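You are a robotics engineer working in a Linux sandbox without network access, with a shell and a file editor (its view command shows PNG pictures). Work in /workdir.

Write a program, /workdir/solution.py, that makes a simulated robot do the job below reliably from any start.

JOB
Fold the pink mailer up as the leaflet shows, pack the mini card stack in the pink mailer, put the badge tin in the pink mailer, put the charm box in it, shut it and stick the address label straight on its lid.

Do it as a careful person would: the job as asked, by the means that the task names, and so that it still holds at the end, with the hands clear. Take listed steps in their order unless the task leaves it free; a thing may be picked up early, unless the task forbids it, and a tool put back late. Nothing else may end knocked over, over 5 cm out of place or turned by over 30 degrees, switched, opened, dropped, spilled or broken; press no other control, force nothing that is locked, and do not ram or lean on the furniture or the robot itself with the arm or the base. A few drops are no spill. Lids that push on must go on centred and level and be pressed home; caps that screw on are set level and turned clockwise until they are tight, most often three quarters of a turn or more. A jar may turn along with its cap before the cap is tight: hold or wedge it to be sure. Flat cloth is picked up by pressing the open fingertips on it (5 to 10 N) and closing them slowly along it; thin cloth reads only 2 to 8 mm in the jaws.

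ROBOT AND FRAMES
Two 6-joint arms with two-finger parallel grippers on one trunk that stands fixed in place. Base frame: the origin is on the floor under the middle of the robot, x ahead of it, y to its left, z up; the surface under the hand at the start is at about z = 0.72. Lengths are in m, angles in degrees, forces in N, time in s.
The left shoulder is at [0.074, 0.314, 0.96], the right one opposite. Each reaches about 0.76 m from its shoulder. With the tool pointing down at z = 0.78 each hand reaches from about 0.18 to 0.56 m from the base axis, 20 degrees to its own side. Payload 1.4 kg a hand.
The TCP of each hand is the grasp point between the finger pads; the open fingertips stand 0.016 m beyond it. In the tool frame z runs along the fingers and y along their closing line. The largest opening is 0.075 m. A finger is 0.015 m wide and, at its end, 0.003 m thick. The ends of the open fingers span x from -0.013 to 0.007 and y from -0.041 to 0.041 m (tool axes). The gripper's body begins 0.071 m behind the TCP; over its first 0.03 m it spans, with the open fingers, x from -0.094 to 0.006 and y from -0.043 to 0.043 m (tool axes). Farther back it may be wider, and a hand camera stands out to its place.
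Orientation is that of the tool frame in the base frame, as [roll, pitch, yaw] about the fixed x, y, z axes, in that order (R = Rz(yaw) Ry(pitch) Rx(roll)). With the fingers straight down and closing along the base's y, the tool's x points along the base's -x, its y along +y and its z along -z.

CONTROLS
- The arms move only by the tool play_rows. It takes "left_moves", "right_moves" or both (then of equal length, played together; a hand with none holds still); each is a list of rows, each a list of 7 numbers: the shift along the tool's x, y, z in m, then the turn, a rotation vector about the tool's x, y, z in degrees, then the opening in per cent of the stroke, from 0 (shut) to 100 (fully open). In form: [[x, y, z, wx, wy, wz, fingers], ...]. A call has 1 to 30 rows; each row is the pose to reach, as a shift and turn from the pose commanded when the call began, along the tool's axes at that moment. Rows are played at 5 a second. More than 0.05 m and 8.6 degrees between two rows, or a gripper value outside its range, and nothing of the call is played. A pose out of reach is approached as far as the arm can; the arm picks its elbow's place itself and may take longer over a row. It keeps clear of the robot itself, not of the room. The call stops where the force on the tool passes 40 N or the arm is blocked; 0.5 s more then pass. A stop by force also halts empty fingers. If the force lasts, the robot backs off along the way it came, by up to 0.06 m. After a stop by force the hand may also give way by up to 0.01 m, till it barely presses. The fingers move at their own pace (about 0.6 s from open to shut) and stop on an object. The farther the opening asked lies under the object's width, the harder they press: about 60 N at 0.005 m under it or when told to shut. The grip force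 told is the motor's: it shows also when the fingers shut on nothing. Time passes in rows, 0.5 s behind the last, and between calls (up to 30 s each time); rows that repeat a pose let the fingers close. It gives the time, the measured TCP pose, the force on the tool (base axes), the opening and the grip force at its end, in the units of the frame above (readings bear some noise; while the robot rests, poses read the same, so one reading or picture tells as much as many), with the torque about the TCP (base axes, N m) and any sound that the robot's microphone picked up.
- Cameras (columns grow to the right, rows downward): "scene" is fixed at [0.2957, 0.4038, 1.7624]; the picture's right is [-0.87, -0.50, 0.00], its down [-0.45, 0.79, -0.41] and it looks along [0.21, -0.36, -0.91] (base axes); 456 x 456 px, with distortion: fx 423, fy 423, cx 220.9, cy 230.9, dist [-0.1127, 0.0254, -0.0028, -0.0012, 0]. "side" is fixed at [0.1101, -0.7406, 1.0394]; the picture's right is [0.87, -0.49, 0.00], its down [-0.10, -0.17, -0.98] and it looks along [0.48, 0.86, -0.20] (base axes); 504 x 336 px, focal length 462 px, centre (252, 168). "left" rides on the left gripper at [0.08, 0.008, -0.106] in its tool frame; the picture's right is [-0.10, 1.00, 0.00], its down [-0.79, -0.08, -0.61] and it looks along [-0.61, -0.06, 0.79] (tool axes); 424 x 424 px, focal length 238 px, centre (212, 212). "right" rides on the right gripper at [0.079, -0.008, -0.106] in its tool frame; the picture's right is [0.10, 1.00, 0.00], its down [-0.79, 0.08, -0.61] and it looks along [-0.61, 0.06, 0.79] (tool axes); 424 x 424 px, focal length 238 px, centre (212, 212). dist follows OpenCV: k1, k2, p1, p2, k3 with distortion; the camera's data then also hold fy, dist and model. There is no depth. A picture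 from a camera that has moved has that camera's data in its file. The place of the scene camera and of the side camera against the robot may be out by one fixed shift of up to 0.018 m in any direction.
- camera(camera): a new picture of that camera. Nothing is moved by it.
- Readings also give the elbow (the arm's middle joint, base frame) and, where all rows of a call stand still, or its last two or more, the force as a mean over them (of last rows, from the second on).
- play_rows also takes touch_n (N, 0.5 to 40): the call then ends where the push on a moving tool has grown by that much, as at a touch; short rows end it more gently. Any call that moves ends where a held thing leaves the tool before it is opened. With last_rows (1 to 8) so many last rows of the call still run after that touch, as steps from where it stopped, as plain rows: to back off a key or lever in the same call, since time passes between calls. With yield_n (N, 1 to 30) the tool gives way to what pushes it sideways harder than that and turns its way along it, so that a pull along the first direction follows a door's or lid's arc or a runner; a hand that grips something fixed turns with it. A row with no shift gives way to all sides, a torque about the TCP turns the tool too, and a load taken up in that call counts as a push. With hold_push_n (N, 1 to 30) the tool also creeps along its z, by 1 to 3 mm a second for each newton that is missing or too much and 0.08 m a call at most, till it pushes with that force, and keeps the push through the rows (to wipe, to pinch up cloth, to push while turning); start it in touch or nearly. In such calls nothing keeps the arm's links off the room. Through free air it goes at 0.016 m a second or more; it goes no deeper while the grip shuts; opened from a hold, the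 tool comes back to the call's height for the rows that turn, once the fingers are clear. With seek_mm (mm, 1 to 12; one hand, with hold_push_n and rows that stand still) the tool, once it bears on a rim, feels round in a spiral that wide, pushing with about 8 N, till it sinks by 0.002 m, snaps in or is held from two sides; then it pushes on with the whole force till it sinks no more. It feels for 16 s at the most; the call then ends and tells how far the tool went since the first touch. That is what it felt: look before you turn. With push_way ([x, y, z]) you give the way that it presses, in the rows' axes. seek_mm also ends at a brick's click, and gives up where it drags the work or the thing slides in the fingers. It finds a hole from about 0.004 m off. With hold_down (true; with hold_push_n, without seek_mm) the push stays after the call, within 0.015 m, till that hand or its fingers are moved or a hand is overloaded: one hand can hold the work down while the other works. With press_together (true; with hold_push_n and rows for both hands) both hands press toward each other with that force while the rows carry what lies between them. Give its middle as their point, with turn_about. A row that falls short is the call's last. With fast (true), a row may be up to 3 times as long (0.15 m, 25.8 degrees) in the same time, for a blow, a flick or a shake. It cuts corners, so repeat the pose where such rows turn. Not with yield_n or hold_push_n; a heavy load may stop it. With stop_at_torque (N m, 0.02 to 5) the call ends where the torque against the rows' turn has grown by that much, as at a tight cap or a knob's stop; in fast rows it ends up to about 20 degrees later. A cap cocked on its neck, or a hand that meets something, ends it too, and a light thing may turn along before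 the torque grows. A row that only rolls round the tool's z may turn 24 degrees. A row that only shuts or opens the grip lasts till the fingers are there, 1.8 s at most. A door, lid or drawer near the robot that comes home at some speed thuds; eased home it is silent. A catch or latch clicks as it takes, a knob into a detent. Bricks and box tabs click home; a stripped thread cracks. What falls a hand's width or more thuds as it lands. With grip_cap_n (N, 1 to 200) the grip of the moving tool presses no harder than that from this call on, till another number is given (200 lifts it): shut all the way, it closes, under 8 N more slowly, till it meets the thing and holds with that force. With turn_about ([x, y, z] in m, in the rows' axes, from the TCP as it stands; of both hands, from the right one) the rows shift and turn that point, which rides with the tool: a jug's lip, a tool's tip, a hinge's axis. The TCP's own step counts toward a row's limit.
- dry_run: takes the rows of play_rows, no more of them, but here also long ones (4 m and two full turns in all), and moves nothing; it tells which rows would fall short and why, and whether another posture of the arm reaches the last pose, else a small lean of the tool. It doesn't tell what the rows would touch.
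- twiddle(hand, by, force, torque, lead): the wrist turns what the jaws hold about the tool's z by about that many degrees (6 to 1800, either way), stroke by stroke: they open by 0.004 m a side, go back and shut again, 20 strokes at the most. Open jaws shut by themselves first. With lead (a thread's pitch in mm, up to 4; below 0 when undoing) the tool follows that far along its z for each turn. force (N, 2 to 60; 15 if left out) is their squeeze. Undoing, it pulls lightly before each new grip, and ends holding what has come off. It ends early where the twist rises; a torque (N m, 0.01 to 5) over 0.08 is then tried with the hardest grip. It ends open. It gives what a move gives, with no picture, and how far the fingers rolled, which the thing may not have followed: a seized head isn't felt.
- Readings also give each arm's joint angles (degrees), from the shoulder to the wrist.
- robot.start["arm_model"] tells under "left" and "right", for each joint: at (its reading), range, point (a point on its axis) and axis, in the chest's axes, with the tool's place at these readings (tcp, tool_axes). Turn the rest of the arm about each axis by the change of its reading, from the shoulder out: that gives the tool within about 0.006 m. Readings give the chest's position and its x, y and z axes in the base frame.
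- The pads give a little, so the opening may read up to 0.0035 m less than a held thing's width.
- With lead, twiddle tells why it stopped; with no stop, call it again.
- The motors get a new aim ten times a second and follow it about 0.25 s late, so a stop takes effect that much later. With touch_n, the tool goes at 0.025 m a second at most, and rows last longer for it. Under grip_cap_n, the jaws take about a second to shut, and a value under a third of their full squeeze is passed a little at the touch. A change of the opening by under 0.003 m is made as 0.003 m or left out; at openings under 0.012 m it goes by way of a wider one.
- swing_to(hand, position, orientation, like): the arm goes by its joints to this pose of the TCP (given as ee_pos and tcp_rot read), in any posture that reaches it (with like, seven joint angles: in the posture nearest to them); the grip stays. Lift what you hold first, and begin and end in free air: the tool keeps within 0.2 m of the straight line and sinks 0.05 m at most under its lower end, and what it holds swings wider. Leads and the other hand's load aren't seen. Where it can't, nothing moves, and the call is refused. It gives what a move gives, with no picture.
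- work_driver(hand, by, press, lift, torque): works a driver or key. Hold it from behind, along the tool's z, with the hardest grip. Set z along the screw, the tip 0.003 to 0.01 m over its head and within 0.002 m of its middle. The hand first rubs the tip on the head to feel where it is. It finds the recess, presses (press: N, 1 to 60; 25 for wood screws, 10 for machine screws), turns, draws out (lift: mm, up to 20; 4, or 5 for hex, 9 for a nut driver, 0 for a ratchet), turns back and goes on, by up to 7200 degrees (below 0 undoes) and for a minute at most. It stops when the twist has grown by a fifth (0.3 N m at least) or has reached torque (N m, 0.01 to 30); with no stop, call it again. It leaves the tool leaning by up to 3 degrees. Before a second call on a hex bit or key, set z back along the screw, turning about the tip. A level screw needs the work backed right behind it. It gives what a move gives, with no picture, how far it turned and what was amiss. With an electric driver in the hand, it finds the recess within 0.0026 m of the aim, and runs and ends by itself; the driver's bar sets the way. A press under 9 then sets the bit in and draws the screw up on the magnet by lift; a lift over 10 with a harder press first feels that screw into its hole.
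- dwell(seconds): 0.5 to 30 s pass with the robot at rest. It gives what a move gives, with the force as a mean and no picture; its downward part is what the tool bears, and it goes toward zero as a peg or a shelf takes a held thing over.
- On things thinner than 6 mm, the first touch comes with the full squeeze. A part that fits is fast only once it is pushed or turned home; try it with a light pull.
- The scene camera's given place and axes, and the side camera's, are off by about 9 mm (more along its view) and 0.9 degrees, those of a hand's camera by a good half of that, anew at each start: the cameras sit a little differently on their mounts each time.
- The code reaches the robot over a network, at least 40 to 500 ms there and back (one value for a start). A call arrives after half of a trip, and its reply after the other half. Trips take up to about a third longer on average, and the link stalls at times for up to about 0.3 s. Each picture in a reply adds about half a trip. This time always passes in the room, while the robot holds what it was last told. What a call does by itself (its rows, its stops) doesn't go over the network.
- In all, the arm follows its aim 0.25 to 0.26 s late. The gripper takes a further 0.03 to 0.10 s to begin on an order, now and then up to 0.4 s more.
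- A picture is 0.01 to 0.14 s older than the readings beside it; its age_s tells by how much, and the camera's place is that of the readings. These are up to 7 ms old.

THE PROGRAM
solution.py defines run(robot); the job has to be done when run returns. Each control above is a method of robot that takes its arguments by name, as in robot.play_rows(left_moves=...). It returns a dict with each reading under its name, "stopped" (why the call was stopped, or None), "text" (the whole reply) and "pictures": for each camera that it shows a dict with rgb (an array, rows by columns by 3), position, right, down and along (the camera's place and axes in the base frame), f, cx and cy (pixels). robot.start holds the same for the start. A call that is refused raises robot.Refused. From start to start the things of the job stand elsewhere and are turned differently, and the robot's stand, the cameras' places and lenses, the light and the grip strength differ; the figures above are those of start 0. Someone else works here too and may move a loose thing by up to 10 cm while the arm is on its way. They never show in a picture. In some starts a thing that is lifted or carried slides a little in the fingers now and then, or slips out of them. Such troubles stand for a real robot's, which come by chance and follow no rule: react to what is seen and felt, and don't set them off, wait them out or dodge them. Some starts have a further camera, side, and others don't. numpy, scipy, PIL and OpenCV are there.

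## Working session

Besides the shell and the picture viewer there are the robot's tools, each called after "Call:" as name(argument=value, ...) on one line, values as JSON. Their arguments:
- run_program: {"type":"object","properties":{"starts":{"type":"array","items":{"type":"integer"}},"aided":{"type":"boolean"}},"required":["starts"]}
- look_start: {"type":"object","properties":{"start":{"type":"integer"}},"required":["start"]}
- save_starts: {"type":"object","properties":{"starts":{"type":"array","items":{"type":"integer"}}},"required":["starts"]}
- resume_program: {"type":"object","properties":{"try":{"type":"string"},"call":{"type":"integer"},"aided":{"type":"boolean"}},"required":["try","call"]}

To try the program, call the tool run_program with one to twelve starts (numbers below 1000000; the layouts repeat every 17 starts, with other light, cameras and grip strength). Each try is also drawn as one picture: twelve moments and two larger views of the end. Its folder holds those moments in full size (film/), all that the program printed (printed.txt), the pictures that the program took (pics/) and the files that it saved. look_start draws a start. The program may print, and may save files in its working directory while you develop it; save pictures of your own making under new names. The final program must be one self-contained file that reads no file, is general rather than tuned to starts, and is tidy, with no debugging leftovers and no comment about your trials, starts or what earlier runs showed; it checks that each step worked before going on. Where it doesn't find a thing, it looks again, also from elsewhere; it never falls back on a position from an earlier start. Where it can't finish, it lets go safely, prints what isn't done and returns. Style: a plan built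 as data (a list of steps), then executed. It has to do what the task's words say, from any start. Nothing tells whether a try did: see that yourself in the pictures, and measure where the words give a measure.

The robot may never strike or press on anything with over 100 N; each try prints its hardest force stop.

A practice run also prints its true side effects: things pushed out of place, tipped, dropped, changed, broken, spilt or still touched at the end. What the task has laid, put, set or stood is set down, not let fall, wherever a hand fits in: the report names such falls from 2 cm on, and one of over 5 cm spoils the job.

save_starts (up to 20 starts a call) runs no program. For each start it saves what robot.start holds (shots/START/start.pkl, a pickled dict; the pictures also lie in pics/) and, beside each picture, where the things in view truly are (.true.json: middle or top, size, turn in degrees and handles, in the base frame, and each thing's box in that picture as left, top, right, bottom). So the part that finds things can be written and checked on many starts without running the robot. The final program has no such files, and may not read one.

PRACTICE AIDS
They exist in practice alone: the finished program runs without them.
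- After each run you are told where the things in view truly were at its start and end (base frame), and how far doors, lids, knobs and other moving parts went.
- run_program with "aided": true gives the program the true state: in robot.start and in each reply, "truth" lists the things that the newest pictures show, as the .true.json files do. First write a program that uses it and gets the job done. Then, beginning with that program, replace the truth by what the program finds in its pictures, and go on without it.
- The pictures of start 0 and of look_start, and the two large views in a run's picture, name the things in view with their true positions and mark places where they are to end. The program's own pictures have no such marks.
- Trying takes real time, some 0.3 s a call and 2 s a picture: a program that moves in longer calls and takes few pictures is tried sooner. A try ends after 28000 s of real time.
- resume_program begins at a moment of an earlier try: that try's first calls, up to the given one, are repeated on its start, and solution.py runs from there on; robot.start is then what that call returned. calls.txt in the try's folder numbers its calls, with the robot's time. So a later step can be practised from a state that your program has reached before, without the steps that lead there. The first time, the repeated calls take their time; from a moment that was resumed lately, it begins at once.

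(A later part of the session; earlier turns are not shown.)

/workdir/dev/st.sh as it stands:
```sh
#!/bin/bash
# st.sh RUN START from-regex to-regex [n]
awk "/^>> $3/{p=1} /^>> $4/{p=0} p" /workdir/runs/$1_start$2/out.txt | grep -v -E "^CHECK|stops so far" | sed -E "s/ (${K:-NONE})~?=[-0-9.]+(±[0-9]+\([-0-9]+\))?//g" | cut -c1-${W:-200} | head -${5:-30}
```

```bash
cd /workdir; cat src/d_see.py
```

```text
# ---------------------------------------------------------------- seeing the mailer

COLOURS = {"pink": (190, 146, 158), "wood": (175, 155, 122), "white": (205, 205, 205), "paper": (160, 156, 150),
           "slate": (62, 66, 75), "blue": (55, 79, 110), "yellow": (195, 172, 68), "purple": (102, 70, 142),
           "teal": (50, 115, 118), "black": (32, 32, 33), "floor": (75, 58, 38), "red": (150, 85, 85),
           "lilac": (200, 170, 215)}


class Picture:
    """A picture, its camera's pose, and how pink each of its pixels is."""

    def __init__(self, data):
        self.rgb = np.asarray(data["rgb"], np.float32)
        self.focal, self.centre = vec(data["f"], data.get("fy", data["f"])), vec(data["cx"], data["cy"]) - 0.5
        self.distortion = np.zeros(5) if data.get("dist") is None else data["dist"]
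        self.pose = self.given = camera_pose(data)
        red, green, blue = np.moveaxis(cv2.GaussianBlur(self.rgb, (0, 0), 0.6), -1, 0)
        magenta = np.sqrt(red * blue) - green
        clear = (magenta > 0.12 * green + 3) & (red > blue) & (red > 70)
        self.pink = magenta / (np.median(magenta[clear]) if clear.sum() > 200 else 35)
        self.cast = np.median(self.rgb[clear], axis=0) / COLOURS["pink"] if clear.sum() > 200 else np.ones(3)
        dark = (red < 0.42 * np.percentile(red, 85)) & (self.pink < 0.4)
        self.hidden = cv2.dilate(cv2.morphologyEx(dark.astype(np.uint8), cv2.MORPH_OPEN, np.ones((6, 6))), np.ones((7, 7)))
        self.covered = np.pad(np.zeros(np.subtract(red.shape, 4), np.uint8), 2, constant_values=1)
        self.hidden |= self.covered

    @property
    def eye(self):
        return self.pose[:3, 3]

    def project(self, points):
        local = (points - self.eye) @ self.pose[:3, :3]
        x, y = np.moveaxis(np.clip(local[..., :2] / np.maximum(local[..., 2:], 1), -1.3, 1.3), -1, 0)
        k1, k2, p1, p2, k3 = self.distortion
        r = x * x + y * y
        radial = 1 + r * (k1 + r * (k2 + r * k3))
        return np.stack([x * radial + 2 * p1 * x * y + p2 * (r + 2 * x * x),
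                         y * radial + 2 * p2 * x * y + p1 * (r + 2 * y * y)], -1) * self.focal + self.centre

    def at(self, image, pixels, order=1):
        return map_coordinates(image, np.moveaxis(pixels[..., ::-1], -1, 0), order=order, mode="nearest")

    def hide(self, centres, radii):
        """Mark the pixels that these balls cover."""
        depths = (centres - self.eye) @ self.pose[:3, 2]
        for pixel, radius, depth in zip(self.project(centres), radii, depths):
            if depth > 1.5 * radius + 20:
                cv2.circle(self.covered, tuple(int(round(p)) for p in pixel), int(self.focal[0] * (radius + 2) / depth + 1), 1, -1)
        self.hidden |= self.covered


def card_model():
    """Points along all panels' outlines with their outward directions, and the planes that bound each panel."""
    owners, points, outward, planes = [], [], [], np.tile(vec(0, 0, 0, -1), (len(PANELS), 10, 1))
    for index, panel in enumerate(PANELS.values()):
        planes[index, :2] = (0, 0, 1, -CARD / 2), (0, 0, -1, -CARD / 2)
        for k, (a, b) in enumerate(zip(panel.outline, np.roll(panel.outline, -1, 0))):
            normal = np.r_[unit(b - a)[::-1] * (1, -1), 0]
            planes[index, 2 + k] = np.r_[normal, -normal[:2] @ a]
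            count = int(np.linalg.norm(b - a) / 5)
            for share in (np.arange(count) + 0.5) / max(count, 1):
                owners.append(index), points.append(np.r_[a + (b - a) * share, 0]), outward.append(normal)
    return np.array(owners), np.array(points), np.array(outward), planes


OWNERS, OUTLINE, OUTWARD, PLANES = card_model()


def carried_by(hinge):
    """The panels that turn with a hinge."""
    names = [hinge]
    for name, panel in PANELS.items():
        names += [name] * (panel.parent in names)
    return names


CARRIED = {hinge: np.isin(list(PANELS), carried_by(hinge)) for hinge in PANELS}
Edges = namedtuple("Edges", "owners points outward pixels normals slopes")


def first_hits(frames, eye, points):
    """For the lines of sight through points: the panel met first (-1 for none), and whether on one of its faces."""
    planes = (PLANES @ inv(frames)).reshape(-1, 4).astype(np.float32)
    rates = ((points - eye).astype(np.float32) @ planes[:, :3].T).reshape(-1, *PLANES.shape[:2])
    rates[np.abs(rates) < 1e-6] = 1e-6
    crossings = -(planes @ np.r_[eye, 1].astype(np.float32)).reshape(PLANES.shape[:2]) / rates
    entries, exits = np.where(rates < 0, crossings, 0), np.where(rates > 0, crossings, np.inf).min(-1)
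    depths = entries.max(-1)
    depths[depths >= exits] = np.inf
    panels, rays = depths.argmin(1), np.arange(len(points))
    met = np.isfinite(depths[rays, panels])
    return np.where(met, panels, -1), met & (entries[rays, panels].argmax(-1) < 2)


def visible_edges(picture, mailer, among=slice(None)):
    """The points at which a pink face should border on something else in a picture."""
    frames = np.array(list(mailer.frames().values()))
    owners, own = OWNERS[among], frames[OWNERS[among]]
    points = own[:, :3, 3] + np.einsum("nij,nj->ni", own[:, :3, :3], OUTLINE[among])
    outward = np.einsum("nij,nj->ni", own[:, :3, :3], OUTWARD[among])
    points += own[:, :3, 2] * CARD / 2 * np.sign(((picture.eye - points) * own[:, :3, 2]).sum(1))[:, None]
    pixels = picture.project(points)
    rates = np.stack([picture.project(points + step) - pixels for step in np.eye(3)], -1)
    along = np.einsum("nij,nj->ni", rates, np.cross(own[:, :3, 2], outward))
    normals = unit(along[:, ::-1] * (1, -1) + 1e-9)
    slopes = np.einsum("ni,nij->nj", normals, rates)
    scale = (slopes * outward).sum(1, keepdims=True)
    edges = Edges(owners, points, outward, pixels, normals * np.sign(scale), slopes * np.sign(scale))
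    keep = np.flatnonzero((picture.at(picture.hidden, pixels, 0) == 0) & (np.abs(scale[:, 0]) > 0.15) & (np.linalg.norm(along, axis=1) > 0.15))
    step = outward[keep] / np.abs(scale[keep])
    keep = keep[(seen := ~first_hits(frames, picture.eye, points[keep] + 2.4 * step)[1])]
    inside, face = first_hits(frames, picture.eye, points[keep] - 2 * step[seen])
    return Edges(*[field[keep[face & (inside == owners[keep])]] for field in edges])


def edge_offsets(picture, edges, reach):
    """How far outward of each expected edge the pink ends in the picture, and how clearly."""
    steps = np.arange(-reach - 2, reach + 2.1, 0.5)
    pixels = edges.pixels[:, None] + steps[:, None] * edges.normals[:, None]
    pink = picture.at(picture.pink, pixels)
    capped = np.clip(pink, 0, 0.8) / 0.8
    clearness = (capped[:, :-8] + capped[:, 1:-7] + capped[:, 2:-6]) / 3 - np.minimum(capped[:, 6:-2], capped[:, 8:])
    fall = pink[:, 2:-6] - pink[:, 6:-2]
    rating = np.clip(clearness, 0, 1) * np.clip(fall, 0, 1.5) * np.exp(-(steps[4:-4] / reach) ** 2) * (picture.at(picture.hidden, pixels[:, 4:-4], 0) == 0)
    rows, best = np.arange(len(pink)), np.clip(rating.argmax(1), 1, len(steps) - 10)
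    before, peak, after = (fall[rows, best + k] for k in (-1, 0, 1))
    offsets = steps[4 + best] + np.clip(0.25 * (after - before) / np.maximum(2 * peak - before - after, 1e-3), -0.75, 0.75)
    return offsets, np.clip(clearness[rows, best], 0, 1) * (rating[rows, best] > 0.03)


def agreement(picture, mailer, among=slice(None), reach=2.5):
    """For each edge point that should be in view, how well the picture bears it out (0 to 1)."""
    offsets, clearness = edge_offsets(picture, visible_edges(picture, mailer, among), reach)
    return np.clip(clearness / 0.6, 0, 1) / (1 + (offsets / (0.7 * reach)) ** 4)


def scan(picture, pose, ranges, steps, radius, template):
    """The pose, within ranges of x, y and heading, at which a template's points meet the highest values.

    For each step's size the template gives images, points in the thing's frame, and their weights.
    """
    scale = picture.focal[0] / np.linalg.norm(picture.eye - pose[:3, 3])
    for step in steps:
        sizes = vec(step, step, np.degrees(step / radius))
        x, y, heading = grid(*[np.arange(-n, n + 1) * size for n, size in zip(np.ceil(ranges / sizes), sizes)])
        poses, ratings = pose @ shift(x, y) @ turn(2, heading), 0
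        for image, points, weights in template(step):
            blurred = cv2.GaussianBlur(image, (0, 0), max(0.5 * step * scale, 0.6))
            ratings += np.concatenate([picture.at(blurred, picture.project(apply(part, points)), int(step * scale < 1.5)) @ weights
                                       for part in np.array_split(poses, len(poses) // 2000 + 1)])
        pose, ranges = poses[ratings.argmax()], 1.4 * sizes * (np.asarray(ranges) > 0)
    return pose


def search(picture, mailer, distance, angle):
    """The mailer moved over the table, by up to this distance and angle, to where its outline suits the picture best."""
    pink = np.where(picture.hidden, 0.5, np.clip(picture.pink * 2 - 0.5, 0, 1)).astype(np.float32)
    frames = np.array(list(mailer.frames().values()))
    points = frames[OWNERS, :3, 3] + np.einsum("nij,nj->ni", frames[OWNERS, :3, :3], OUTLINE)
    outward = np.einsum("nij,nj->ni", frames[OWNERS, :3, :3], OUTWARD)
    rim = np.flatnonzero(first_hits(frames, picture.eye, points + 10 * outward)[0] < 0)
    rim = rim[::len(rim) // 120 + 1]
    pairs = apply(inv(mailer.pose), np.concatenate([points[rim] - 9 * outward[rim], points[rim] + 9 * outward[rim]]))
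    return mailer.folded({}, scan(picture, mailer.pose, (distance, distance, angle), (14, 6, 2.5), 170,
                                  lambda step: [(pink, pairs, np.repeat([1, -1], len(rim)))]))


def fit(picture, mailer, spread, hinges, reaches=(10, 7, 5, 4, 3, 3), start=None):
    """The mailer adjusted to a picture's edges, and the information that these hold on its pose and the named hinges.

    `spread` tells how unsure its pose is (shifts and turns in its own frame), `hinges` how unsure each angle.
    """
    weights, state = np.r_[spread, list(hinges.values())] ** -2.0, start or mailer
    for reach in reaches:
        edges, frames = visible_edges(picture, state), state.frames()
        offsets, clearness = edge_offsets(picture, edges, reach)
        turning = [np.radians(np.cross(edges.points - frame[:3, 3], edges.slopes) @ frame[:3, :3])
                   for frame in [state.pose] + [frames[name] for name in hinges]]
        rates = np.column_stack([edges.slopes @ state.pose[:3, :3], turning[0]]
                                + [-rate[:, 1] * CARRIED[name][edges.owners] for name, rate in zip(hinges, turning[1:])])
        known = np.r_[six_of(inv(mailer.pose) @ state.pose), [state.angles[name] - mailer.angles[name] for name in hinges]]
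        change = np.zeros(len(weights))
        for tolerance in np.linspace(reach, max(reach / 4, 0.8), 5):
            trust = 0.4 * clearness ** 2 / (1 + ((offsets - rates @ change) / tolerance) ** 2) ** 2
            information = rates.T @ (trust[:, None] * rates)
            change = np.linalg.solve(information + np.diag(weights), rates.T @ (trust * offsets) - weights * known)
        state = state.folded({name: state.angles[name] + step for name, step in zip(hinges, change[6:])}, state.pose @ pose_of(change[:6]))
    return state, information


# ---------------------------------------------------------------- calibrating

ARM_SPREAD = np.repeat(vec(2, 2, 10, 1, 6, 0.6), 3)
SCENE_SPREAD = np.repeat(vec(14, 1.0), 3)
HAND_JITTER = np.repeat(vec(0.7, 0.2), 3)
SEEN_FINGERTIPS = vec((4.7, -39.2, 14.8), (4.7, 39.2, 14.8))
LINE_OF_SIGHT = unit(vec(-0.3, 0, 1))
Sighting = namedtuple("Sighting", "side picture joints mailer weight")


def photograph(cell, side=None):
    """A picture of one hand's camera or of the scene camera, with the camera's calibrated pose and the arms marked."""
    name = SIDE.get(side, "scene")
    for _ in range(4 if side else 0):
        before = cell.arms[side].reading
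        cell.wait(0.5)
        if np.abs(cell.arms[side].reading - before).max() < 1:
            break
    picture = Picture(cell.call("camera", camera=name)["pictures"][name])
    picture.cast = cell.casts.setdefault(name, picture.cast)
    picture.pose = cell.arms[side].pose @ cell.arms[side].true_lens() if side else picture.given @ pose_of(cell.scene_error)
    if side:
        burden = cell.arms[side].burden
        picture.hide(apply(cell.arms[side].pose, burden[None, :3]), burden[3:])
    for other in set(SIDE) - {side}:
        arm = cell.arms[other]
        links = arm.true_links(arm.joints)
        picture.hide(*arm.balls(links, arm.width))
        for a, b in zip(links[1:3], links[2:4]):
            picture.hide(np.linspace(a[:3, 3], b[:3, 3], 10), np.full(10, 35))
    return picture


def viewing(cell, side, point, distances, attitudes, cost=0.0):
    """The best of the poses in which a hand's camera sees a point from one of these distances, clear of the fingers."""
    lens = cell.arms[side].lens[:3, 3]
    poses = np.concatenate([placed(attitudes, point, lens + distance * LINE_OF_SIGHT) for distance in distances])
    cost = (cost + np.zeros((len(distances), len(attitudes))) + np.arange(len(distances))[:, None]).ravel()
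    return cell.choose(side, [Stage(poses, OPEN, cell.mailer, (), cost), Stage(shift(z=-35) @ poses, OPEN, cell.mailer)])[0].poses


def fingertip_pixels(pictures, arm):
    """Where the open fingers end in a hand's pictures; they are what stays dark in all of them."""
    light = np.percentile([picture.rgb.max(2) for picture in pictures], 75, axis=0).astype(np.float32)
    found = []
    for u, v in pictures[0].project(apply(pictures[0].pose @ inv(arm.lens), SEEN_FINGERTIPS)).astype(int) - 45:
        window = cv2.resize(light[v:v + 100, u:u + 90], None, fx=4, fy=4)
        labels = cv2.connectedComponents((window < (np.percentile(window, 2) + np.median(window[:200])) / 2).astype(np.uint8))[1]
        rows, columns = np.nonzero(labels == np.bincount(labels[-1], minlength=2)[1:].argmax() + 1)
        if not len(rows) or rows.min() == 0:
            raise Trouble(f"the {arm.name} hand's fingertips are not seen")
        found.append((u + (columns[rows < rows.min() + 5].mean() + 0.5) / 4 - 0.5, v + rows.min() / 4 - 0.5))
    return np.array(found)


def sight(cell, side):
    """How the flat mailer lies before a camera, and how much that finding counts; None if it is not made out."""
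    picture = photograph(cell, side)
    mailer, information = fit(picture, cell.mailer, (40, 40, 20, 4, 4, 8), {}, (16, 12, 9, 6, 4, 3, 2, 2), search(picture, cell.mailer, 42, 9))
    borne_out = agreement(picture, mailer)
    if borne_out.sum() < 35 or borne_out.mean() < 0.7:
        return None
    doubt = inv(information + 1e-4 * np.eye(6))
    if side:
        tool = inv(mailer.pose) @ cell.arms[side].pose
        lever = np.transpose([six_of(tool @ pose_of(step) @ inv(tool)) for step in np.diag(HAND_JITTER)])
        doubt += lever @ lever.T
    return Sighting(side, picture, side and cell.arms[side].joints, inv(picture.pose) @ mailer.pose, inv(np.linalg.cholesky(doubt)))


def explain(cell, sightings, fingertips):
    """Adjust the arms, the cameras and the mailer's place to all sightings; tells how badly each is then met."""
    def misfits(values):
        cell.arms[LEFT].errors, cell.arms[RIGHT].errors, cell.scene_error, place = np.split(values, (18, 36, 42))
        cell.mailer = Mailer(flat_pose(*place))
        cameras = {None: iter([s.picture.given @ pose_of(cell.scene_error) for s in sightings if not s.side])}
        for side in {s.side for s in sightings} - {None}:
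            arm = cell.arms[side]
            cameras[side] = iter(arm.true_links(np.array([s.joints for s in sightings if s.side == side]))[-1] @ arm.true_lens())
        parts = [s.weight @ six_of(inv(next(cameras[s.side]) @ s.mailer) @ cell.mailer.pose) for s in sightings]
        for side, (picture, pixels) in fingertips.items():
            seen = picture.project(apply(picture.pose @ inv(cell.arms[side].true_lens()), SEEN_FINGERTIPS))
            parts.append((seen - pixels).ravel() / 0.5)
        return np.concatenate(parts + [values[:42] / np.r_[ARM_SPREAD, ARM_SPREAD, SCENE_SPREAD]])

    start = np.r_[cell.arms[LEFT].errors, cell.arms[RIGHT].errors, cell.scene_error, cell.mailer.pose[:2, 3], heading_of(cell.mailer.pose)]
    best = least_squares(misfits, start, loss="soft_l1", f_scale=2.5, x_scale="jac", max_nfev=8).x
    return np.linalg.norm(misfits(best)[:6 * len(sightings)].reshape(-1, 6), axis=1)


def varied_views(cell, side, count):
    """Poses for looking at the flat mailer whose joint angles differ as much as they can."""
    attitudes = ATTITUDES[-ATTITUDES[:, 2, 2] > cos(50)]
    lens = cell.arms[side].lens[:3, 3]
    poses = np.concatenate([placed(attitudes, apply(cell.mailer.pose, vec(x, side * y, 0)), lens + 250 * LINE_OF_SIGHT)
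                            for x, y in ((-40, 0), (0, 90), (60, 0), (110, 40))])
    joints, cost = cell.rate(side, Stage(poses, OPEN, cell.mailer))
    good = np.flatnonzero(cost + cell.rate(side, Stage(shift(z=-45) @ poses, OPEN, cell.mailer))[1] < 1)
    if len(good) < count:
        raise Trouble(f"the {SIDE[side]} hand cannot get a view of the mailer")
    chosen = [good[np.linalg.norm(joints[good] - np.median(joints[good], axis=0), axis=1).argmin()]]
    while len(chosen) < count:
        chosen.append(good[np.linalg.norm((joints[good, None] - joints[chosen]) * (1, 1, 1, 1, 1, 0.6), axis=2).min(1).argmax()])
    return poses[chosen[:1] + sorted(chosen[1:], key=lambda i: joints[i, 5])]


def calibrate(cell):
    """Find the flat mailer and, by looking at it from many sides, the errors of the arms and of the cameras."""
    for side, arm in cell.arms.items():
        arm.errors, cell.scene_error = np.zeros(18), np.zeros(6)
        cell.park(side)
    cell.mailer = search(photograph(cell), Mailer(flat_pose(360, -90, 0)), 240, 54)
    sightings, fingertips = [sight(cell, None)], {}
    if sightings[0] is None:
        raise Trouble("the flat mailer is not seen")
    for side in SIDE:
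        for pose in varied_views(cell, side, 7):
            cell.travel(side, pose, OPEN)
            sightings += filter(None, [sight(cell, side)])
            misfits = explain(cell, sightings, fingertips)
        pictures = [s.picture for s in sightings if s.side == side]
        if len(pictures) < 5:
            raise Trouble(f"the {SIDE[side]} camera has too few good views of the mailer")
        fingertips[side] = pictures[0], fingertip_pixels(pictures, cell.arms[side])
        cell.park(side)
    misfits = explain(cell, sightings + list(filter(None, [sight(cell, None)])), fingertips)
    say("   misfits", misfits)
    if np.sort(misfits)[-2] > 6 or misfits[[0, -1]].max() > 6:
        raise Trouble("the pictures of the mailer do not agree")


# ---------------------------------------------------------------- following the mailer

def support(picture, mailer):
    return (agreement(picture, mailer, reach=3) - 0.4).sum()


def swept(picture, mailer, paths):
    """Of several ways in which the mailer may be folded, the one that the picture bears out best; a great change needs good grounds."""
    def merit(angles):
        change = max((abs(angle - mailer.angles[name]) for name, angle in angles.items()), default=0)
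        return support(picture, mailer.folded(angles)) - min(change / 4, 4)

    return mailer.folded(max([{}] + paths, key=merit))


def span(hinge, low, high):
    """Angles of a hinge between two bounds, in steps that suit the length of what it carries."""
    step = 2 if hinge in ("back wall", "lid") or "outer" in hinge else 3.5
    return [{hinge: angle} for angle in np.arange(low, high + 1, step)]


def follow_mailer(picture, mailer, choices, moved, height):
    """The mailer as a picture shows it, how well it does, and how unsure the pose and the angles then are."""
    hinges = {name: 0.7 + abs(angle) / 25 for name, angle in list(mailer.angles.items())[1:] if not -5 <= angle <= 2}
    hinges.update({name: 6 for paths in choices for name in paths[0]})

    def fitted(far):
        spread = np.r_[far, far, height, height / 3, height / 3, far / 2]
        state = fit(picture, search(picture, mailer, far, far / 3) if far > 10 else mailer, spread, hinges, (10, 7, 5))[0]
        for paths in choices:
            state = swept(picture, state, paths)
        guess = mailer.folded({name: state.angles[name] for paths in choices for name in paths[0]})
        state, information = fit(picture, guess, spread, hinges, (5, 4, 3, 3), state)
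        doubts = np.sqrt(np.diag(inv(information + np.diag(np.r_[spread, list(hinges.values())] ** -2.0))))
        return state, agreement(picture, state), dict(zip(hinges, doubts[6:]), pose=np.linalg.norm(doubts[[0, 1, 5]]))

    near, far = fitted(3.0), fitted(moved)
    return far if support(picture, far[0]) > support(picture, near[0]) + 5 else near


def take_in(cell, picture, guess, choices, moved, height):
    """Bring the model of the mailer up to date with a picture, if that bears it out; tells whether it does."""
    state, borne_out, doubts = follow_mailer(picture, guess, choices, moved, height)
    cell.looked(picture, state, borne_out, doubts)
    if borne_out.sum() > 0.52 * len(borne_out) + 5:
        cell.mailer = state
    return cell.mailer is state


def look(cell, side=None, choices=(), moved=14.0):
    """Bring the model of the mailer up to date with a new picture, and give that picture.

    `choices` are lists of ways in which parts of it may be folded. If it is not where it was, it is looked for.
    """
    picture = photograph(cell, side)
    if not take_in(cell, picture, cell.mailer, choices, moved, 3.0 if side else 0.7):
        scene = photograph(cell) if side else picture
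        if not any(take_in(cell, scene, guess, choices, 14.0, 0.7) for guess in (cell.mailer, search(scene, cell.mailer, 130, 36))):
            raise Trouble("the mailer is not made out")
        if side:
            take_in(cell, picture, cell.mailer, choices, 8.0, 3.0)
    return picture


def overlooking(cell, side, point, distances, toward=(0, 0, -1)):
    """A pose from which a hand's camera looks at a point, as nearly in this direction as there is room."""
    sights = ATTITUDES[:, :3, :3] @ LINE_OF_SIGHT @ unit(vec(*toward))
    return viewing(cell, side, point, distances, ATTITUDES[sights > cos(45)], 60 * (1 - sights[sights > cos(45)]))


def overviews(cell):
    """Pictures of the table: first the scene camera's, then those of the hands' cameras from several places."""
    for side in SIDE:
        cell.park(side)
    yield photograph(cell)
    for side in SIDE:
        for y in (400, 200, 0):
            cell.travel(side, overlooking(cell, side, vec(430, side * y, TABLE), (320, 280), (0.3, 0, -1)), OPEN)
            yield photograph(cell, side)
        cell.park(side)
```

```bash
cd /workdir; for s in 85 35 19 20 38 74 25 27 28 30 31 33; do echo "== $s"; awk '/^>> roll/{p=1} /^>> (raise|pack)/{p=0} p' runs/051_start$s/out.txt | grep -E "^>>|SOUND|TROUBLE|STOP| pinch | press|open " | sed -E 's/ tip\[.*w([0-9.]+) lag[^|]*\|[^a-z]*/ w\1 /; s/ (fw|bw|l|tf|llw|rlw|[lr][fb]e)~?=[-0-9.]+//g' | cut -c1-120 | awk '/pinch/{n++; last=$0; next} {if(n){print "   x" n, last; n=0}; print}'; done
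```

```text
== 85
>> roll the left inner wall in [31 min, cpu 105 s]
   TROUBLE the left hand cannot reach along its way
>> roll the left inner wall in [34 min, cpu 115 s]
   x1 #433 t954 pinch 0 1 w9.7 row=1.0 rwt~=0.7 low=90 lwt=70 liw=110
   SOUND #434 ['heard: click']
   x1 #435 t956 pinch 0 -18 w11.8 row=0.9 rwt~=0.7 low=90 lwt=86 liw=94
#438 t960 open 2.2 w23.5 row=0.9 rwt~=0.7 low=90 lwt=86 liw=94
#441 t967 press w0.0 row=0.9 rwt~=0.7 low=90 lwt=94 liw=85
>> roll the right inner wall in [43 min, cpu 123 s]
   x3 #520 t1096 pinch 7 3 w8.0 row=90 rwt=58 riw=122 low=90 lwt=94 liw=86
   SOUND #521 ['heard: click']
   x1 #522 t1099 pinch 0 -18 w11.5 row=90 rwt=85 riw=95 low=90 lwt=94 liw=86
#525 t1102 open -0.8 w24.3 row=90 rwt=84 riw=95 low=90 lwt=94 liw=86
#528 t1109 press w0.0 row=90 rwt=93 riw=87 low=90 lwt=94 liw=86
   TROUBLE it has not come out as it should
>> roll the right inner wall in [48 min, cpu 129 s]
   TROUBLE the arms cannot get at the work
>> roll the right inner wall in [49 min, cpu 134 s]
   TROUBLE the arms cannot get at the work
== 35
>> roll the left inner wall in [33 min, cpu 137 s]
   x1 #472 t932 pinch 0 1 w9.9 rwt~=0.5 low=90 lwt=69 liw=111
   SOUND #473 ['heard: click']
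   x1 #474 t935 pinch 0 -18 w11.6 rwt~=0.5 low=90 lwt=89 liw=91
#477 t938 open 2.3 w24.5 rwt~=0.5 low=90 lwt=89 liw=91
#480 t944 press w0.0 rwt~=0.5 low=90 lwt=88 liw=91
>> roll the right inner wall in [42 min, cpu 154 s]
   STOP #517 None ['row 1 (row 1: the arm would meet the other arm; short by 0.015 m and 2.0 degrees)']
   TROUBLE a move fell short
>> roll the right inner wall in [43 min, cpu 156 s]
   x1 #557 t1067 pinch 0 1 w8.9 row=90 rwt=68 low=90 riw=112 lwt=88 liw=91
   SOUND #558 ['heard: click']
   x1 #559 t1069 pinch 0 -18 w10.6 row=90 rwt=85 low=90 riw=95 lwt=88 liw=91
#562 t1072 open -0.7 w23.6 row=90 rwt=85 low=90 riw=95 lwt=88 liw=91
#565 t1078 press w0.0 row=90 rwt=95 low=90 riw=84 lwt=88 liw=91
== 19
>> roll the left inner wall in [30 min, cpu 87 s]
   x1 #419 t878 pinch 0 1 w9.8 low=90 lwt=69 liw=111 rwt~=0.6
   SOUND #420 ['heard: click']
   x1 #421 t880 pinch 0 -18 w11.8 low=90 lwt=88 liw=93 rwt~=0.6
#424 t884 open 2.6 w23.6 low=90 lwt=87 liw=92 rwt~=0.6
#427 t890 press w0.0 low=90 lwt=87 liw=92 rwt~=0.6
>> roll the right inner wall in [38 min, cpu 99 s]
   STOP #458 None ['row 2 (row 2: the arm would meet the other arm; short by 0.01 m and 1.0 degrees)']
   TROUBLE a move fell short
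>> roll the right inner wall in [39 min, cpu 102 s]
   x1 #499 t1010 pinch 0 1 w9.2 low=90 lwt=87 row=90 liw=92 riw=111 rwt=69
   SOUND #500 ['heard: click']
   x1 #501 t1012 pinch 0 -18 w10.8 low=90 lwt=87 row=90 liw=92 riw=95 rwt=85
#504 t1015 open 1.1 w23.6 low=90 lwt=87 row=90 liw=92 riw=94 rwt=85
#507 t1022 press w0.0 low=90 lwt=87 row=90 liw=92 riw=84 rwt=95
== 20
>> roll the left inner wall in [31 min, cpu 89 s]
   x1 #432 t942 pinch 0 1 w9.5 liw=111 lwt=69 row~=0.6 rwt~=0.5 low=90
   SOUND #433 ['heard: click']
   x1 #434 t945 pinch 0 -18 w11.4 liw=93 lwt=88 row=1.0 rwt~=0.5 low=90
#437 t948 open 3.2 w24.1 liw=92 lwt=87 row=1.0 rwt~=0.5 low=90
#440 t955 press w0.0 liw=88 lwt=92 row=1.0 rwt~=0.5 low=90
>> roll the right inner wall in [40 min, cpu 97 s]
   x1 #503 t1063 pinch 0 1 w9.3 liw=88 lwt=91 row=90 rwt=68 low=90 riw=112
   SOUND #504 ['heard: click']
   x1 #505 t1066 pinch 0 -18 w11.1 liw=88 lwt=91 row=90 rwt=90 low=90 riw=91
#508 t1069 open -1.8 w24.0 liw=88 lwt=91 row=90 rwt=89 low=90 riw=91
#511 t1076 press w0.0 liw=88 lwt=91 row=90 rwt=95 low=90 riw=84
== 38
>> roll the left inner wall in [31 min, cpu 107 s]
   x1 #415 t882 pinch 0 1 w9.2 liw=111 lwt=69 low=90 rwt~=0.6 row~=1.0
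   SOUND #416 ['heard: click']
   x1 #417 t885 pinch 0 -18 w11.0 liw=90 lwt=90 low=90 rwt~=0.6 row=0.9
#420 t888 open 2.8 w23.7 liw=90 lwt=89 low=90 rwt~=0.6 row=0.9
#423 t895 press w0.0 liw=90 lwt=89 low=90 rwt~=0.6 row=0.9
>> roll the right inner wall in [39 min, cpu 113 s]
   x3 #490 t1006 pinch 7 3 w8.3 riw=121 liw=90 lwt=89 low=90 rwt=59 row=90
   SOUND #491 ['heard: click']
   x1 #492 t1009 pinch 0 -18 w10.6 riw=97 liw=90 lwt=89 low=90 rwt=83 row=90
#495 t1012 open -0.8 w24.6 riw=97 liw=90 lwt=89 low=90 rwt=82 row=90
#498 t1019 press w0.0 riw=91 liw=90 lwt=89 low=90 rwt=88 row=90
== 74
>> roll the left inner wall in [32 min, cpu 116 s]
   x3 #422 t913 pinch 7 3 w8.1 row=2.2 rwt~=0.6 low=90 liw=121 lwt=58
   SOUND #423 ['heard: click']
   x1 #424 t916 pinch 0 -18 w11.7 row=1.1 rwt~=0.6 low=90 liw=95 lwt=85
#427 t919 open 3.9 w23.7 row=1.1 rwt~=0.6 low=90 liw=95 lwt=84
#430 t926 press w0.0 row=1.0 rwt~=0.6 low=90 liw=92 lwt=87
>> roll the right inner wall in [41 min, cpu 124 s]
   x3 #504 t1048 pinch 7 3 w8.1 row=90 rwt=59 riw=121 low=90 liw=92 lwt=87
   SOUND #505 ['heard: click']
   x1 #506 t1051 pinch 0 -18 w10.2 row=90 rwt=85 riw=95 low=90 liw=92 lwt=87
#509 t1055 open -0.1 w24.3 row=90 rwt=84 riw=95 low=90 liw=92 lwt=87
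#512 t1061 press w0.0 row=90 rwt=95 riw=86 low=90 liw=92 lwt=87
   TROUBLE it has not come out as it should
>> roll the right inner wall in [46 min, cpu 130 s]
   TROUBLE the arms cannot get at the work
>> roll the right inner wall in [47 min, cpu 135 s]
   TROUBLE the arms cannot get at the work
== 25
>> roll the left inner wall in [38 min, cpu 134 s]
   TROUBLE the left hand cannot reach along its way
>> roll the left inner wall in [39 min, cpu 139 s]
   TROUBLE the left hand cannot reach along its way
>> roll the left inner wall in [41 min, cpu 144 s]
   TROUBLE the left hand cannot reach along its way
>> roll the right inner wall in [46 min, cpu 151 s]
   x1 #615 t1311 pinch 0 1 w9.6 row=90 rwt=70 riw=110 low=37 liw~=0.8 lwt~=0.7
   SOUND #616 ['heard: click']
   x1 #617 t1314 pinch 0 -18 w11.5 row=90 rwt=88 riw=92 low=37 liw~=0.8 lwt~=0.7
#620 t1317 open -3.1 w24.5 row=90 rwt=88 riw=92 low=37 liw~=0.8 lwt~=0.7
#623 t1323 press w0.0 row=90 rwt=90 riw=90 low=37 liw~=0.8 lwt~=0.7
   TROUBLE it has not come out as it should
>> roll the right inner wall in [54 min, cpu 176 s]
   TROUBLE the arms cannot get at the work
>> roll the right inner wall in [55 min, cpu 181 s]
   TROUBLE the arms cannot get at the work
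== 27
>> roll the left inner wall in [33 min, cpu 111 s]
   x1 #458 t940 pinch 0 1 w9.9 liw=112 lwt=68 rwt~=0.5 low=90
   SOUND #459 ['heard: click', 'stops so far: 1, the hardest at 40 N']
   x1 #460 t943 pinch 0 -18 w11.5 liw=96 lwt=85 rwt~=0.5 low=90
#463 t946 open 3.0 w23.7 liw=95 lwt=84 rwt~=0.5 low=90
#466 t952 press w0.0 liw=95 lwt=84 rwt~=0.5 low=90
>> roll the right inner wall in [42 min, cpu 121 s]
   x1 #535 t1075 pinch 0 1 w9.2 liw=94 row=90 lwt=85 rwt=70 low=90 riw=110
   SOUND #536 ['heard: click', 'stops so far: 1, the hardest at 40 N']
   x1 #537 t1077 pinch 0 -18 w10.8 liw=94 row=90 lwt=85 rwt=88 low=90 riw=92
#540 t1080 open -1.1 w23.9 liw=94 row=90 lwt=85 rwt=87 low=90 riw=92
#543 t1087 press w0.0 liw=94 row=90 lwt=85 rwt=93 low=90 riw=86
== 28
>> roll the left inner wall in [31 min, cpu 92 s]
   x1 #454 t921 pinch 0 1 w9.6 low=90 lwt=69 liw=111
   SOUND #455 ['heard: click']
   x1 #456 t923 pinch 0 -18 w11.4 low=90 lwt=88 liw=92
#459 t926 open 2.9 w24.2 low=90 lwt=87 liw=92
#462 t932 press w0.0 low=90 lwt=88 liw=91
>> roll the right inner wall in [39 min, cpu 100 s]
   x1 #538 t1055 pinch 0 1 w9.6 row=90 rwt=70 riw=110 low=90 lwt=88 liw=91
   SOUND #539 ['heard: click']
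   x1 #540 t1057 pinch 0 -18 w11.4 row=90 rwt=89 riw=91 low=90 lwt=88 liw=91
#543 t1061 open -0.3 w24.2 row=90 rwt=88 riw=91 low=90 lwt=88 liw=91
#546 t1068 press w0.0 row=90 rwt=95 riw=85 low=90 lwt=88 liw=91
== 30
>> roll the left inner wall in [33 min, cpu 109 s]
   TROUBLE the left hand cannot reach along its way
>> roll the left inner wall in [35 min, cpu 114 s]
   x3 #473 t1014 pinch 7 3 w8.3 row=0.9 low=90 lwt=60 liw=120
   SOUND #474 ['heard: click']
   x1 #475 t1017 pinch 0 -18 w11.3 row=0.8 low=90 lwt=89 liw=91
#478 t1021 open 3.1 w24.2 row=0.8 low=90 lwt=88 liw=91
#481 t1027 press w0.0 row=0.8 low=90 lwt=88 liw=91
>> roll the right inner wall in [44 min, cpu 125 s]
   STOP #512 None ['row 3 (row 3: the arm would meet the other arm; short by 0.016 m and 2.0 degrees)']
   TROUBLE a move fell short
>> roll the right inner wall in [45 min, cpu 128 s]
   x1 #553 t1155 pinch 0 1 w9.3 row=90 low=90 rwt=70 lwt=88 riw=111 liw=92
   SOUND #554 ['heard: click']
   x1 #555 t1157 pinch 0 -18 w10.9 row=90 low=90 rwt=86 lwt=88 riw=95 liw=92
#558 t1161 open -1.0 w23.9 row=90 low=90 rwt=85 lwt=88 riw=94 liw=92
#561 t1168 press w0.0 row=90 low=90 rwt=95 lwt=88 riw=84 liw=92
== 31
>> roll the left inner wall in [35 min, cpu 148 s]
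   x1 #455 t1000 pinch 0 1 w9.4 rwt~=0.5 liw=112 lwt=68 low=90 row=1.5
   SOUND #456 ['heard: click']
   x1 #457 t1002 pinch 0 -18 w11.4 rwt~=0.5 liw=93 lwt=88 low=90 row=0.9
#460 t1005 open 0.7 w24.2 rwt~=0.5 liw=92 lwt=87 low=90 row=0.9
#463 t1012 press w0.0 rwt~=0.5 liw=92 lwt=87 low=90 row=0.9
>> roll the right inner wall in [45 min, cpu 167 s]
   STOP #536 stopped in row 2 (right hand): the held thing left the tool; the commanded pose is now the measured one []
   x3 #547 t1150 pinch 7 3 w8.2 riw=121 rwt=59 liw=92 lwt=87 low=90 row=90
   SOUND #548 ['heard: click']
   x1 #549 t1152 pinch 0 -18 w10.9 riw=95 rwt=86 liw=92 lwt=87 low=90 row=90
#552 t1156 open -3.3 w23.8 riw=94 rwt=85 liw=92 lwt=87 low=90 row=90
#555 t1163 press w0.0 riw=86 rwt=95 liw=92 lwt=87 low=90 row=90
   TROUBLE it has not come out as it should
>> roll the right inner wall in [52 min, cpu 173 s]
   TROUBLE 141.94410447884144 is not a number from 0 to 100
>> roll the right inner wall in [54 min, cpu 190 s]
   TROUBLE 126.79311147081994 is not a number from 0 to 100
== 33
>> roll the left inner wall in [31 min, cpu 89 s]
   x1 #465 t947 pinch 0 1 w14.8 low=91 lwt=74 liw=97 row=0.9 rwt~=0.5
   SOUND #466 ['heard: click']
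   x1 #467 t950 pinch -9 3 w13.6 low=90 lwt=80 liw=100 row=1.7 rwt~=0.5
#470 t952 open 0.5 w24.0 low=90 lwt=81 liw=98 row=0.8 rwt~=0.5
>> roll the right inner wall in [39 min, cpu 112 s]
   x3 #538 t1056 pinch 7 3 w8.0 low=90 lwt=82 liw=97 row=90 riw=120 rwt=60
   SOUND #539 ['heard: click']
   x1 #540 t1058 pinch 0 -18 w10.4 low=90 lwt=82 liw=97 row=90 riw=91 rwt=89
#543 t1062 open -0.5 w23.6 low=90 lwt=82 liw=97 row=90 riw=91 rwt=88
#546 t1068 press w0.0 low=90 lwt=82 liw=97 row=90 riw=86 rwt=95
```

```bash
cd /workdir; export K="l|tf|llw|rlw|[lr][fb]e|rwt|row|riw|lwt|liw"; for s in 85 25 30; do echo "== $s"; W=190 dev/st.sh 051 $s 'roll the left' 'raise the right' 14; done
```

```text
== 85
>> roll the left inner wall in [31 min, cpu 105 s]
   NO WAY left [381. -46.  -0.]
   thread left 0.2s room 40 effort 29 {'mailer': (-5, 13)} 4/-71/40 0/0/28
   thread right 0.3s room 28 effort 6 {} 91/89/50
   NO WAY left [381. -46.  -0.]
   thread left 0.2s room 38 effort 25 {'mailer': (-5, 13)} 6/-65/41 0/-0/32
   thread right 0.3s room 42 effort 6 {} 91/88/40
   NO WAY left [415. -30.  -5.]
   NO WAY left [370. -30.  10.]
   thread left 0.2s room 39 effort 24 {'mailer': (-5, 13), 'beam': (-2, 17)} 4/-71/40 0/-0/32
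   thread right 0.3s room 8 effort 5 {} -89/87/30 -89/87/30
   NO WAY left [400. -10.   5.]
   thread left 0.2s room 39 effort 26 {'mailer': (-5, 13)} 6/-65/41 0/0/32
   thread right 0.3s room 30 effort 6 {} 91/88/50 91/88/50
== 25
>> roll the left inner wall in [38 min, cpu 134 s]
   NO WAY left [ 390. -177.    5.]
   thread left 0.2s room 26 effort 36 {'mailer': (-6, 13), 'beam': (-2, 17)} 3/-77/39 0/0/32
   thread right 0.3s room 38 effort 18 {'mailer': (-8, 0)} -89/88/40
   thread left 0.3s room 26 effort 45 {'mailer': (-6, 13), 'other arm': (-6, 13), 'beam': (-2, 17)} 3/-77/39 0/0/32
   thread right 0.3s room 38 effort 18 {'mailer': (-8, 0)} -89/88/40
   thread left 0.1s room 4 effort 9 {'mailer': (-4, 2)} 6/-110/67 20/-115/60
   thread right 0.1s room 37 effort 4 {} -90/86/20
   look #481 56 0.91 d[ 2.4 -1.   1.8  0.3  0.4  0. ] moved[ 2.3 -0.5 -0.2] ±1.3 fw=88±4(81) low=41±2(41)
   thread left 0.1s room 1 effort 16 {'table': (-4, 2), 'mailer': (-2, 2)} 14/-110/67 20/-115/60
   look #485 87 0.80 d[ 2.4 -0.7  4.2 -0.3  0.7 -0.5] moved[ 3.7 -3.1 -2.5] ±1.7 fw=88±4(92) bw=73±0(72)
   RESCUE {'rfe': (93, 147.1)}
   TROUBLE the left hand cannot reach along its way
#485 t1048 then | [ 396. -180.  722.] 3.0 0 fw=92 bw=72 low=40
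== 30
>> roll the left inner wall in [33 min, cpu 109 s]
   thread left 0.3s room 25 effort 64 {'mailer': (-9, 12), 'other arm': (-2, 13)} 3/-77/39 0/-0/32
   thread left 0.1s room 4 effort 49 {'table': (-9, 2), 'mailer': (-7, 3)} 22/-105/67 0/-98/60
   thread left 0.2s room 30 effort 36 {'mailer': (-6, 13)} 3/-77/39 0/-0/32
   thread right 0.3s room 6 effort 5 {} 91/89/50
   thread left 0.1s room 4 effort 49 {'table': (-9, 2), 'mailer': (-7, 3)} 22/-105/67 0/-98/60
   thread right 0.1s room 36 effort 4 {} -90/88/30
   look #412 153 0.96 d[-1.8  0.9  0.8  0.1  0.2  0.8] moved[-0.7  1.7  0.3] ±0.9 fw=83±1(83) low=43±1(42)
   thread left 0.1s room 5 effort 30 {'mailer': (-8, 2)} 14/-105/67 0/-98/60
   look #417 101 0.89 d[ 1.2 -3.2  1.  -0.3  0.9  0.3] moved[ 0.9 -3.9 -0.5] ±1.4 fw=88±3(88)
   TROUBLE the left hand cannot reach along its way
#417 t918 then | [ 424. -150.  722.] 4.0 0 fw=88 low=42 bw=71
   look #423 275 0.96 d[-2.3 -1.4  1.  -0.3  0.9  0.7] moved[-3.5  1.8  0.4] ±1.2 fw=88±4(83) low=42±3(42)
   thread right 0.2s room 44 effort 0 {} 116/-34/24
```

```bash
cd /workdir; export K="l|tf|llw|rlw|[lr][fb]e|rwt|low|riw|lwt|liw"; for s in 35 19 30; do echo "== $s"; W=190 dev/st.sh 051 $s 'roll the right' 'pack' 12; done; grep -n "^51[0-9]" runs/051_start35/calls.txt | cut -c1-200
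```

```text
== 35
>> roll the right inner wall in [42 min, cpu 154 s]
   NO WAY right [400. -49.   7.]
   STOP #517 None ['row 1 (row 1: the arm would meet the other arm; short by 0.015 m and 2.0 degrees)']
   TROUBLE a move fell short
#518 t1014 then | [401. -55. 722.] 6.0 0 fw=89 row~=43 bw=89
   look #523 114 0.86 d[-0.8 -0.3  1.3  0.  -0.5  1. ] moved[-1.1  0.3  0.3] ±2.9 fw=88±4(89) row=41±4(42)
   thread right 0.2s room 17 effort 0 {} -87/53/24
   look #526 94 0.69 d[-1.6 -0.9  1.5  0.1 -0.5  1.3] moved[-0.8 -0.6  0.4] ±1.5 fw=87±2(89) row=41±5(42)
>> roll the right inner wall in [43 min, cpu 156 s]
   thread right 0.2s room 35 effort 26 {'mailer': (-5, 13)} -7/59/42 0/0/32
   thread left 0.3s room 46 effort 9 {} -91/-87/40 -91/-87/40
   look #530 145 0.58 d[-0.9 -0.8  1.2 -0.2 -0.5  0.9] moved[ 0.7  0.1 -0.5] ±1.1 fw=87±4(89) row=41±2(42)
== 19
>> roll the right inner wall in [38 min, cpu 99 s]
   NO WAY right [394. -95.  13.]
   STOP #458 None ['row 2 (row 2: the arm would meet the other arm; short by 0.01 m and 1.0 degrees)']
   TROUBLE a move fell short
#459 t952 then | [381. -92. 722.] 13.0 0 bw=89 fw=89 row~=42
   look #464 88 0.99 d[-1.3 -0.4 -3.4 -0.3 -0.9  1. ] moved[0.1 0.5 0.3] ±3.0 fw=90±4(89) row=43±4(42)
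   thread right 0.2s room 25 effort 0 {} -94/46/24
   look #467 96 0.72 d[-0.8 -1.6 -2.5 -0.3 -0.7  0.5] moved[ 0.5 -1.2 -0.6] ±1.5 fw=90±4(89) row=42±3(42)
>> roll the right inner wall in [39 min, cpu 102 s]
   thread right 0.2s room 31 effort 29 {'mailer': (-6, 13)} -10/49/46 0/-0/32
   thread left 0.3s room 62 effort 10 {'other arm': (-2, 6)} -91/-85/30 -91/-85/30
   look #471 149 0.64 d[-0.6 -1.3 -0.4 -0.2 -0.8  0.7] moved[0.3 0.3 0.2] ±0.8 fw=90±2(89) row=43±2(42)
== 30
>> roll the right inner wall in [44 min, cpu 125 s]
   NO WAY right [393. -71.  14.]
   STOP #512 None ['row 3 (row 3: the arm would meet the other arm; short by 0.016 m and 2.0 degrees)']
   TROUBLE a move fell short
#513 t1092 then | [406. -72. 722.] 14.0 0 fw=89 row~=43 bw=89
   look #518 87 0.93 d[-1.  -0.2 -2.7 -0.5 -0.  -0.1] moved[ 0.3 -0.1 -0.1] ±3.1 fw=88±4(89) bw=88±4(89) row=42±4(42)
   thread right 0.2s room 37 effort 0 {} 106/-44/24
   look #522 81 0.91 d[-2.3  0.4 -0.8 -0.4  0.1  0.3] moved[-1.3  0.6  0.4] ±1.1 fw=89±2(89) row=42±6(42)
>> roll the right inner wall in [45 min, cpu 128 s]
   thread right 0.2s room 32 effort 29 {'mailer': (-5, 13)} -8/54/44 0/0/32
   thread left 0.3s room 47 effort 11 {} -91/-88/40 -91/-88/40
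   look #526 148 0.66 d[-2.6 -1.3  0.5 -0.3  0.1 -0. ] moved[-0.4 -1.8 -0.4] ±0.9 fw=88±2(89)
510:510 1001.5 s dwell
511:511 1004.1 s play_rows
512:512 1005.7 s play_rows
513:513 1010.0 s play_rows
514:514 1011.1 s dwell
515:515 1011.1 s camera
516:516 1012.4 s dwell
517:517 1013.3 s play_rows
518:518 1014.1 s swing_to
519:519 1015.5 s play_rows
```

```bash
cd /workdir; export K="l|tf|llw|rlw|[lr][fb]e|rwt|row|riw|lwt|liw"; W=170 dev/st.sh 051 85 'roll the left' 'raise the right' 50 | tail -36 | head -24; for s in 85 35 19 20 38 74 25 27 28 30 31 33; do echo -n "$s: "; awk '/^>> crease the back/{p=1} /^>> roll the left/{p=0} p' runs/051_start$s/out.txt | grep " done " | sed -E 's/.* bw~?=([0-9]+).*/\1/' | tr '\n' ' '; grep -m1 -B3 "upright" runs/051_start$s/out.txt | grep -E "thread" | cut -c1-120; done; cat dev/r2.py | head -40
```

```text
   NO WAY left [400. -70. -10.]
   thread left 0.2s room 37 effort 24 {'mailer': (-5, 13)} 6/-65/41 0/0/32
   thread right 0.3s room 35 effort 6 {} 91/88/40
   NO WAY left [385. -30. -10.]
   NO WAY left [355. -70.   5.]
   NO WAY left [355. -30.   0.]
   thread left 0.2s room 40 effort 32 {'mailer': (-5, 13), 'beam': (-4, 17)} 4/-71/40 0/-0/28
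   thread right 0.3s room 8 effort 5 {} -89/87/30 -89/87/30
   NO WAY left [370. -90.  -5.]
   thread left 0.2s room 30 effort 24 {'mailer': (-5, 13)} 4/-71/40 0/-0/32
   thread right 0.3s room 23 effort 6 {} 91/88/50 91/88/50
   thread left 0.1s room 9 effort 15 {'mailer': (-7, 2)} 6/-110/67 0/-115/60
   thread right 0.1s room 23 effort 4 {} -89/87/30 -89/87/30
   slide 68 [-42.2 -26.  -15.3]
   thread left 0.1s room 27 effort 0 {} -90/-0/2 -80/10/2
   thread right 0.1s room 29 effort 0 {} 90/-0/2 100/10/2
   look #368 143 0.90 d[-0.4 -2.1  0.   0.1 -0.2 -0.9] moved[ 0.3 -3.1 -0.1] ±0.5 fw=83±1(83) low=44±2(43)
   look #371 149 0.94 d[ 0.6 -2.4 -0.1 -0.1 -0.7 -0.3] moved[-0.9 -4.2 -0.6] ±0.5 fw=83±1(83) low=43±2(43)
   slide 34 [-29.4   5.4  -5.7]
   thread left 0.1s room 30 effort 0 {} -90/-0/7 -84/6/7
   thread right 0.1s room 37 effort 0 {} 90/-0/7 96/6/7
   look #374 148 0.88 d[-0.9 -2.5  1.2  0.1 -0.6 -0.1] moved[-1.5 -0.   0.1] ±0.8 low=44±2(43)
   look #378 149 0.82 d[-2.5 -2.3  3.1  0.3 -0.3 -0.9] moved[-4.1  0.6 -0.4] ±0.9 fw=84±1(82) bw=67±1(70) low=44±2(43)
   slide 6 [-5.6  0.7 -0.3]
85: 86 81 81 81 73 73 73 65 68    thread left 0.2s room 9 effort 8 {'mailer': (-5, 2)} 6/-110/67 0/-115/60
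35: 86 82 82 82 70 70 70 65 67    thread left 0.2s room 6 effort 7 {'mailer': (-3, 2)} -2/-125/47 0/-135/36
19: 86 82 82 82 68 68 70 67 70    thread left 0.2s room 9 effort 3 {} -2/-115/67 0/-115/60
20: 86 77 77 77 70 71 71 69 70    thread left 0.3s room 9 effort 18 {'table': (-2, 1), 'mailer': (-7, 2)} 14/-105/67 20/-115/60
38: 86 82 82 82 73 73 73 65 68    thread left 0.1s room 9 effort 24 {'table': (-2, 1), 'mailer': (-9, 2)} 14/-105/67 20/-115/60
74: 85 82 82 82 74 74 74 66 68    thread left 0.1s room 9 effort 32 {'table': (-4, 1), 'mailer': (-10, 2)} 14/-105/67 20/-115/60
25: 86 82 81 81 80 80 79 69 70    thread right 0.1s room 9 effort 8 {'mailer': (-4, 2)} -14/105/62 -20/115/60
27: 86 80 80 80 73 74 74 66 68    thread left 0.2s room 9 effort 9 {'mailer': (-5, 2)} 6/-110/67 0/-115/60
28: 85 79 79 79 71 71 72 65 67    thread left 0.2s room 7 effort 15 {'mailer': (-7, 2)} -2/-115/62 0/-115/60
30: 86 78 78 78 69 70 70 69 70    thread left 0.2s room 8 effort 3 {} -2/-120/57 0/-120/48
31: 86 82 82 82 70 70 70 65 67    thread left 0.2s room 9 effort 3 {} -2/-115/67 0/-115/60
33: 86 79 79 79 73 73 74 70 72    thread left 0.2s room 9 effort 5 {'mailer': (-3, 2)} 6/-110/67 0/-115/60
"""r2.py case... ; case = python dict args: mu,peak,my,dy,dz,W,ch,G,hoist"""
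import sys,os,io,contextlib,re; sys.path.insert(0,os.path.dirname(os.path.abspath(__file__)))
from multiprocessing import Pool
def one(case):
    k=dict(l=6,mu=.7,mc=.5,peak=0,my=1,dy=0,dz=0,W=(89,92),ch=((42,80),(0,7),(0,7)),G={},hoist=0,side=1,film=0,pose=(.4,-.056,6.6),log=None); k.update(eval('dict(%s)'%case))
    os.environ.update(PEAK=str(k['peak']),MY=str(k['my']))
    from loc2 import Sim,program,np
    s=Sim(k['l'],pose=k['pose'],mu_table=.45,mu_finger=k['mu'],mu_card=k['mc']); G=program('6','x_dev.py'); G.update(k['G']); s.filming=k['film']; s.log=k['log']
    G['say']=print if k.get('say') else lambda *a: None; c=G['CELL']=G['Dev'](s); G['find_everything'](c); c.station=G['SQUARE']; side=k['side']; p='lr'[side<0]
    ch=((0,7),(0,7),(0,7)) if k['hoist'] else k['ch']
    s.set(fw=(k['W'][0],140),bw=(k['W'][1],140),rfe=88,rbe=88,lfe=88,lbe=88,llw=-3,**dict(zip((p+'ow',p+'wt',p+'iw'),ch))); c.wait(1); c.cheat()
    def look(c,*a,**kw): c.cheat(); c.mailer=c.mailer.folded({},c.mailer.pose@G['shift'](0,side*k['dy'],k['dz'])) if c.arms[-side].force.any() else c.mailer
    G['look']=look; o=[]; S=G['SIDE'][side]
    def trace(tag,*a):
        A=s.ang(); o.append('/'.join('%.0f'%A[S+x] for x in(' outer wall',' wall top',' inner wall'))+('*' if c.clicks else '')+(tag[4:] if tag[:4]=='open' else '')+(' e%.0f'%e if (e:=max(A[S+' front ear'],A[S+' back ear']))>95 else ''))
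    c.trace=lambda tag,*a: tag=='roll' and k.get('q',1) and sum(s.ang()[S+x] for x in(' wall top',' inner wall'))<105 or trace(tag); A=s.ang(); o.append('W%.0f,%.0f'%(A['front wall'],A['back wall']))
    try:
        if k['hoist']: G['raise_side'](c,side); o.append('|')
        G['roll_in'](c,side)
    except G['Trouble'] as e: o.append(str(e)[:50])
    A=s.ang(); t=s.truth()[0]; o.append('W%.0f,%.0f mv%.0f'%(A['front wall'],A['back wall'],1000*np.hypot(t['centre'][0]-k['pose'][0],t['centre'][1]-k['pose'][1])))
    if s.film: s.sheet('/workdir/v/a.png')
    return f'{case:28s} '+' '.join(o)
if __name__=='__main__':
    with Pool(2) as p:
        for r in p.imap(one,sys.argv[1:]): print(r,flush=True)
```

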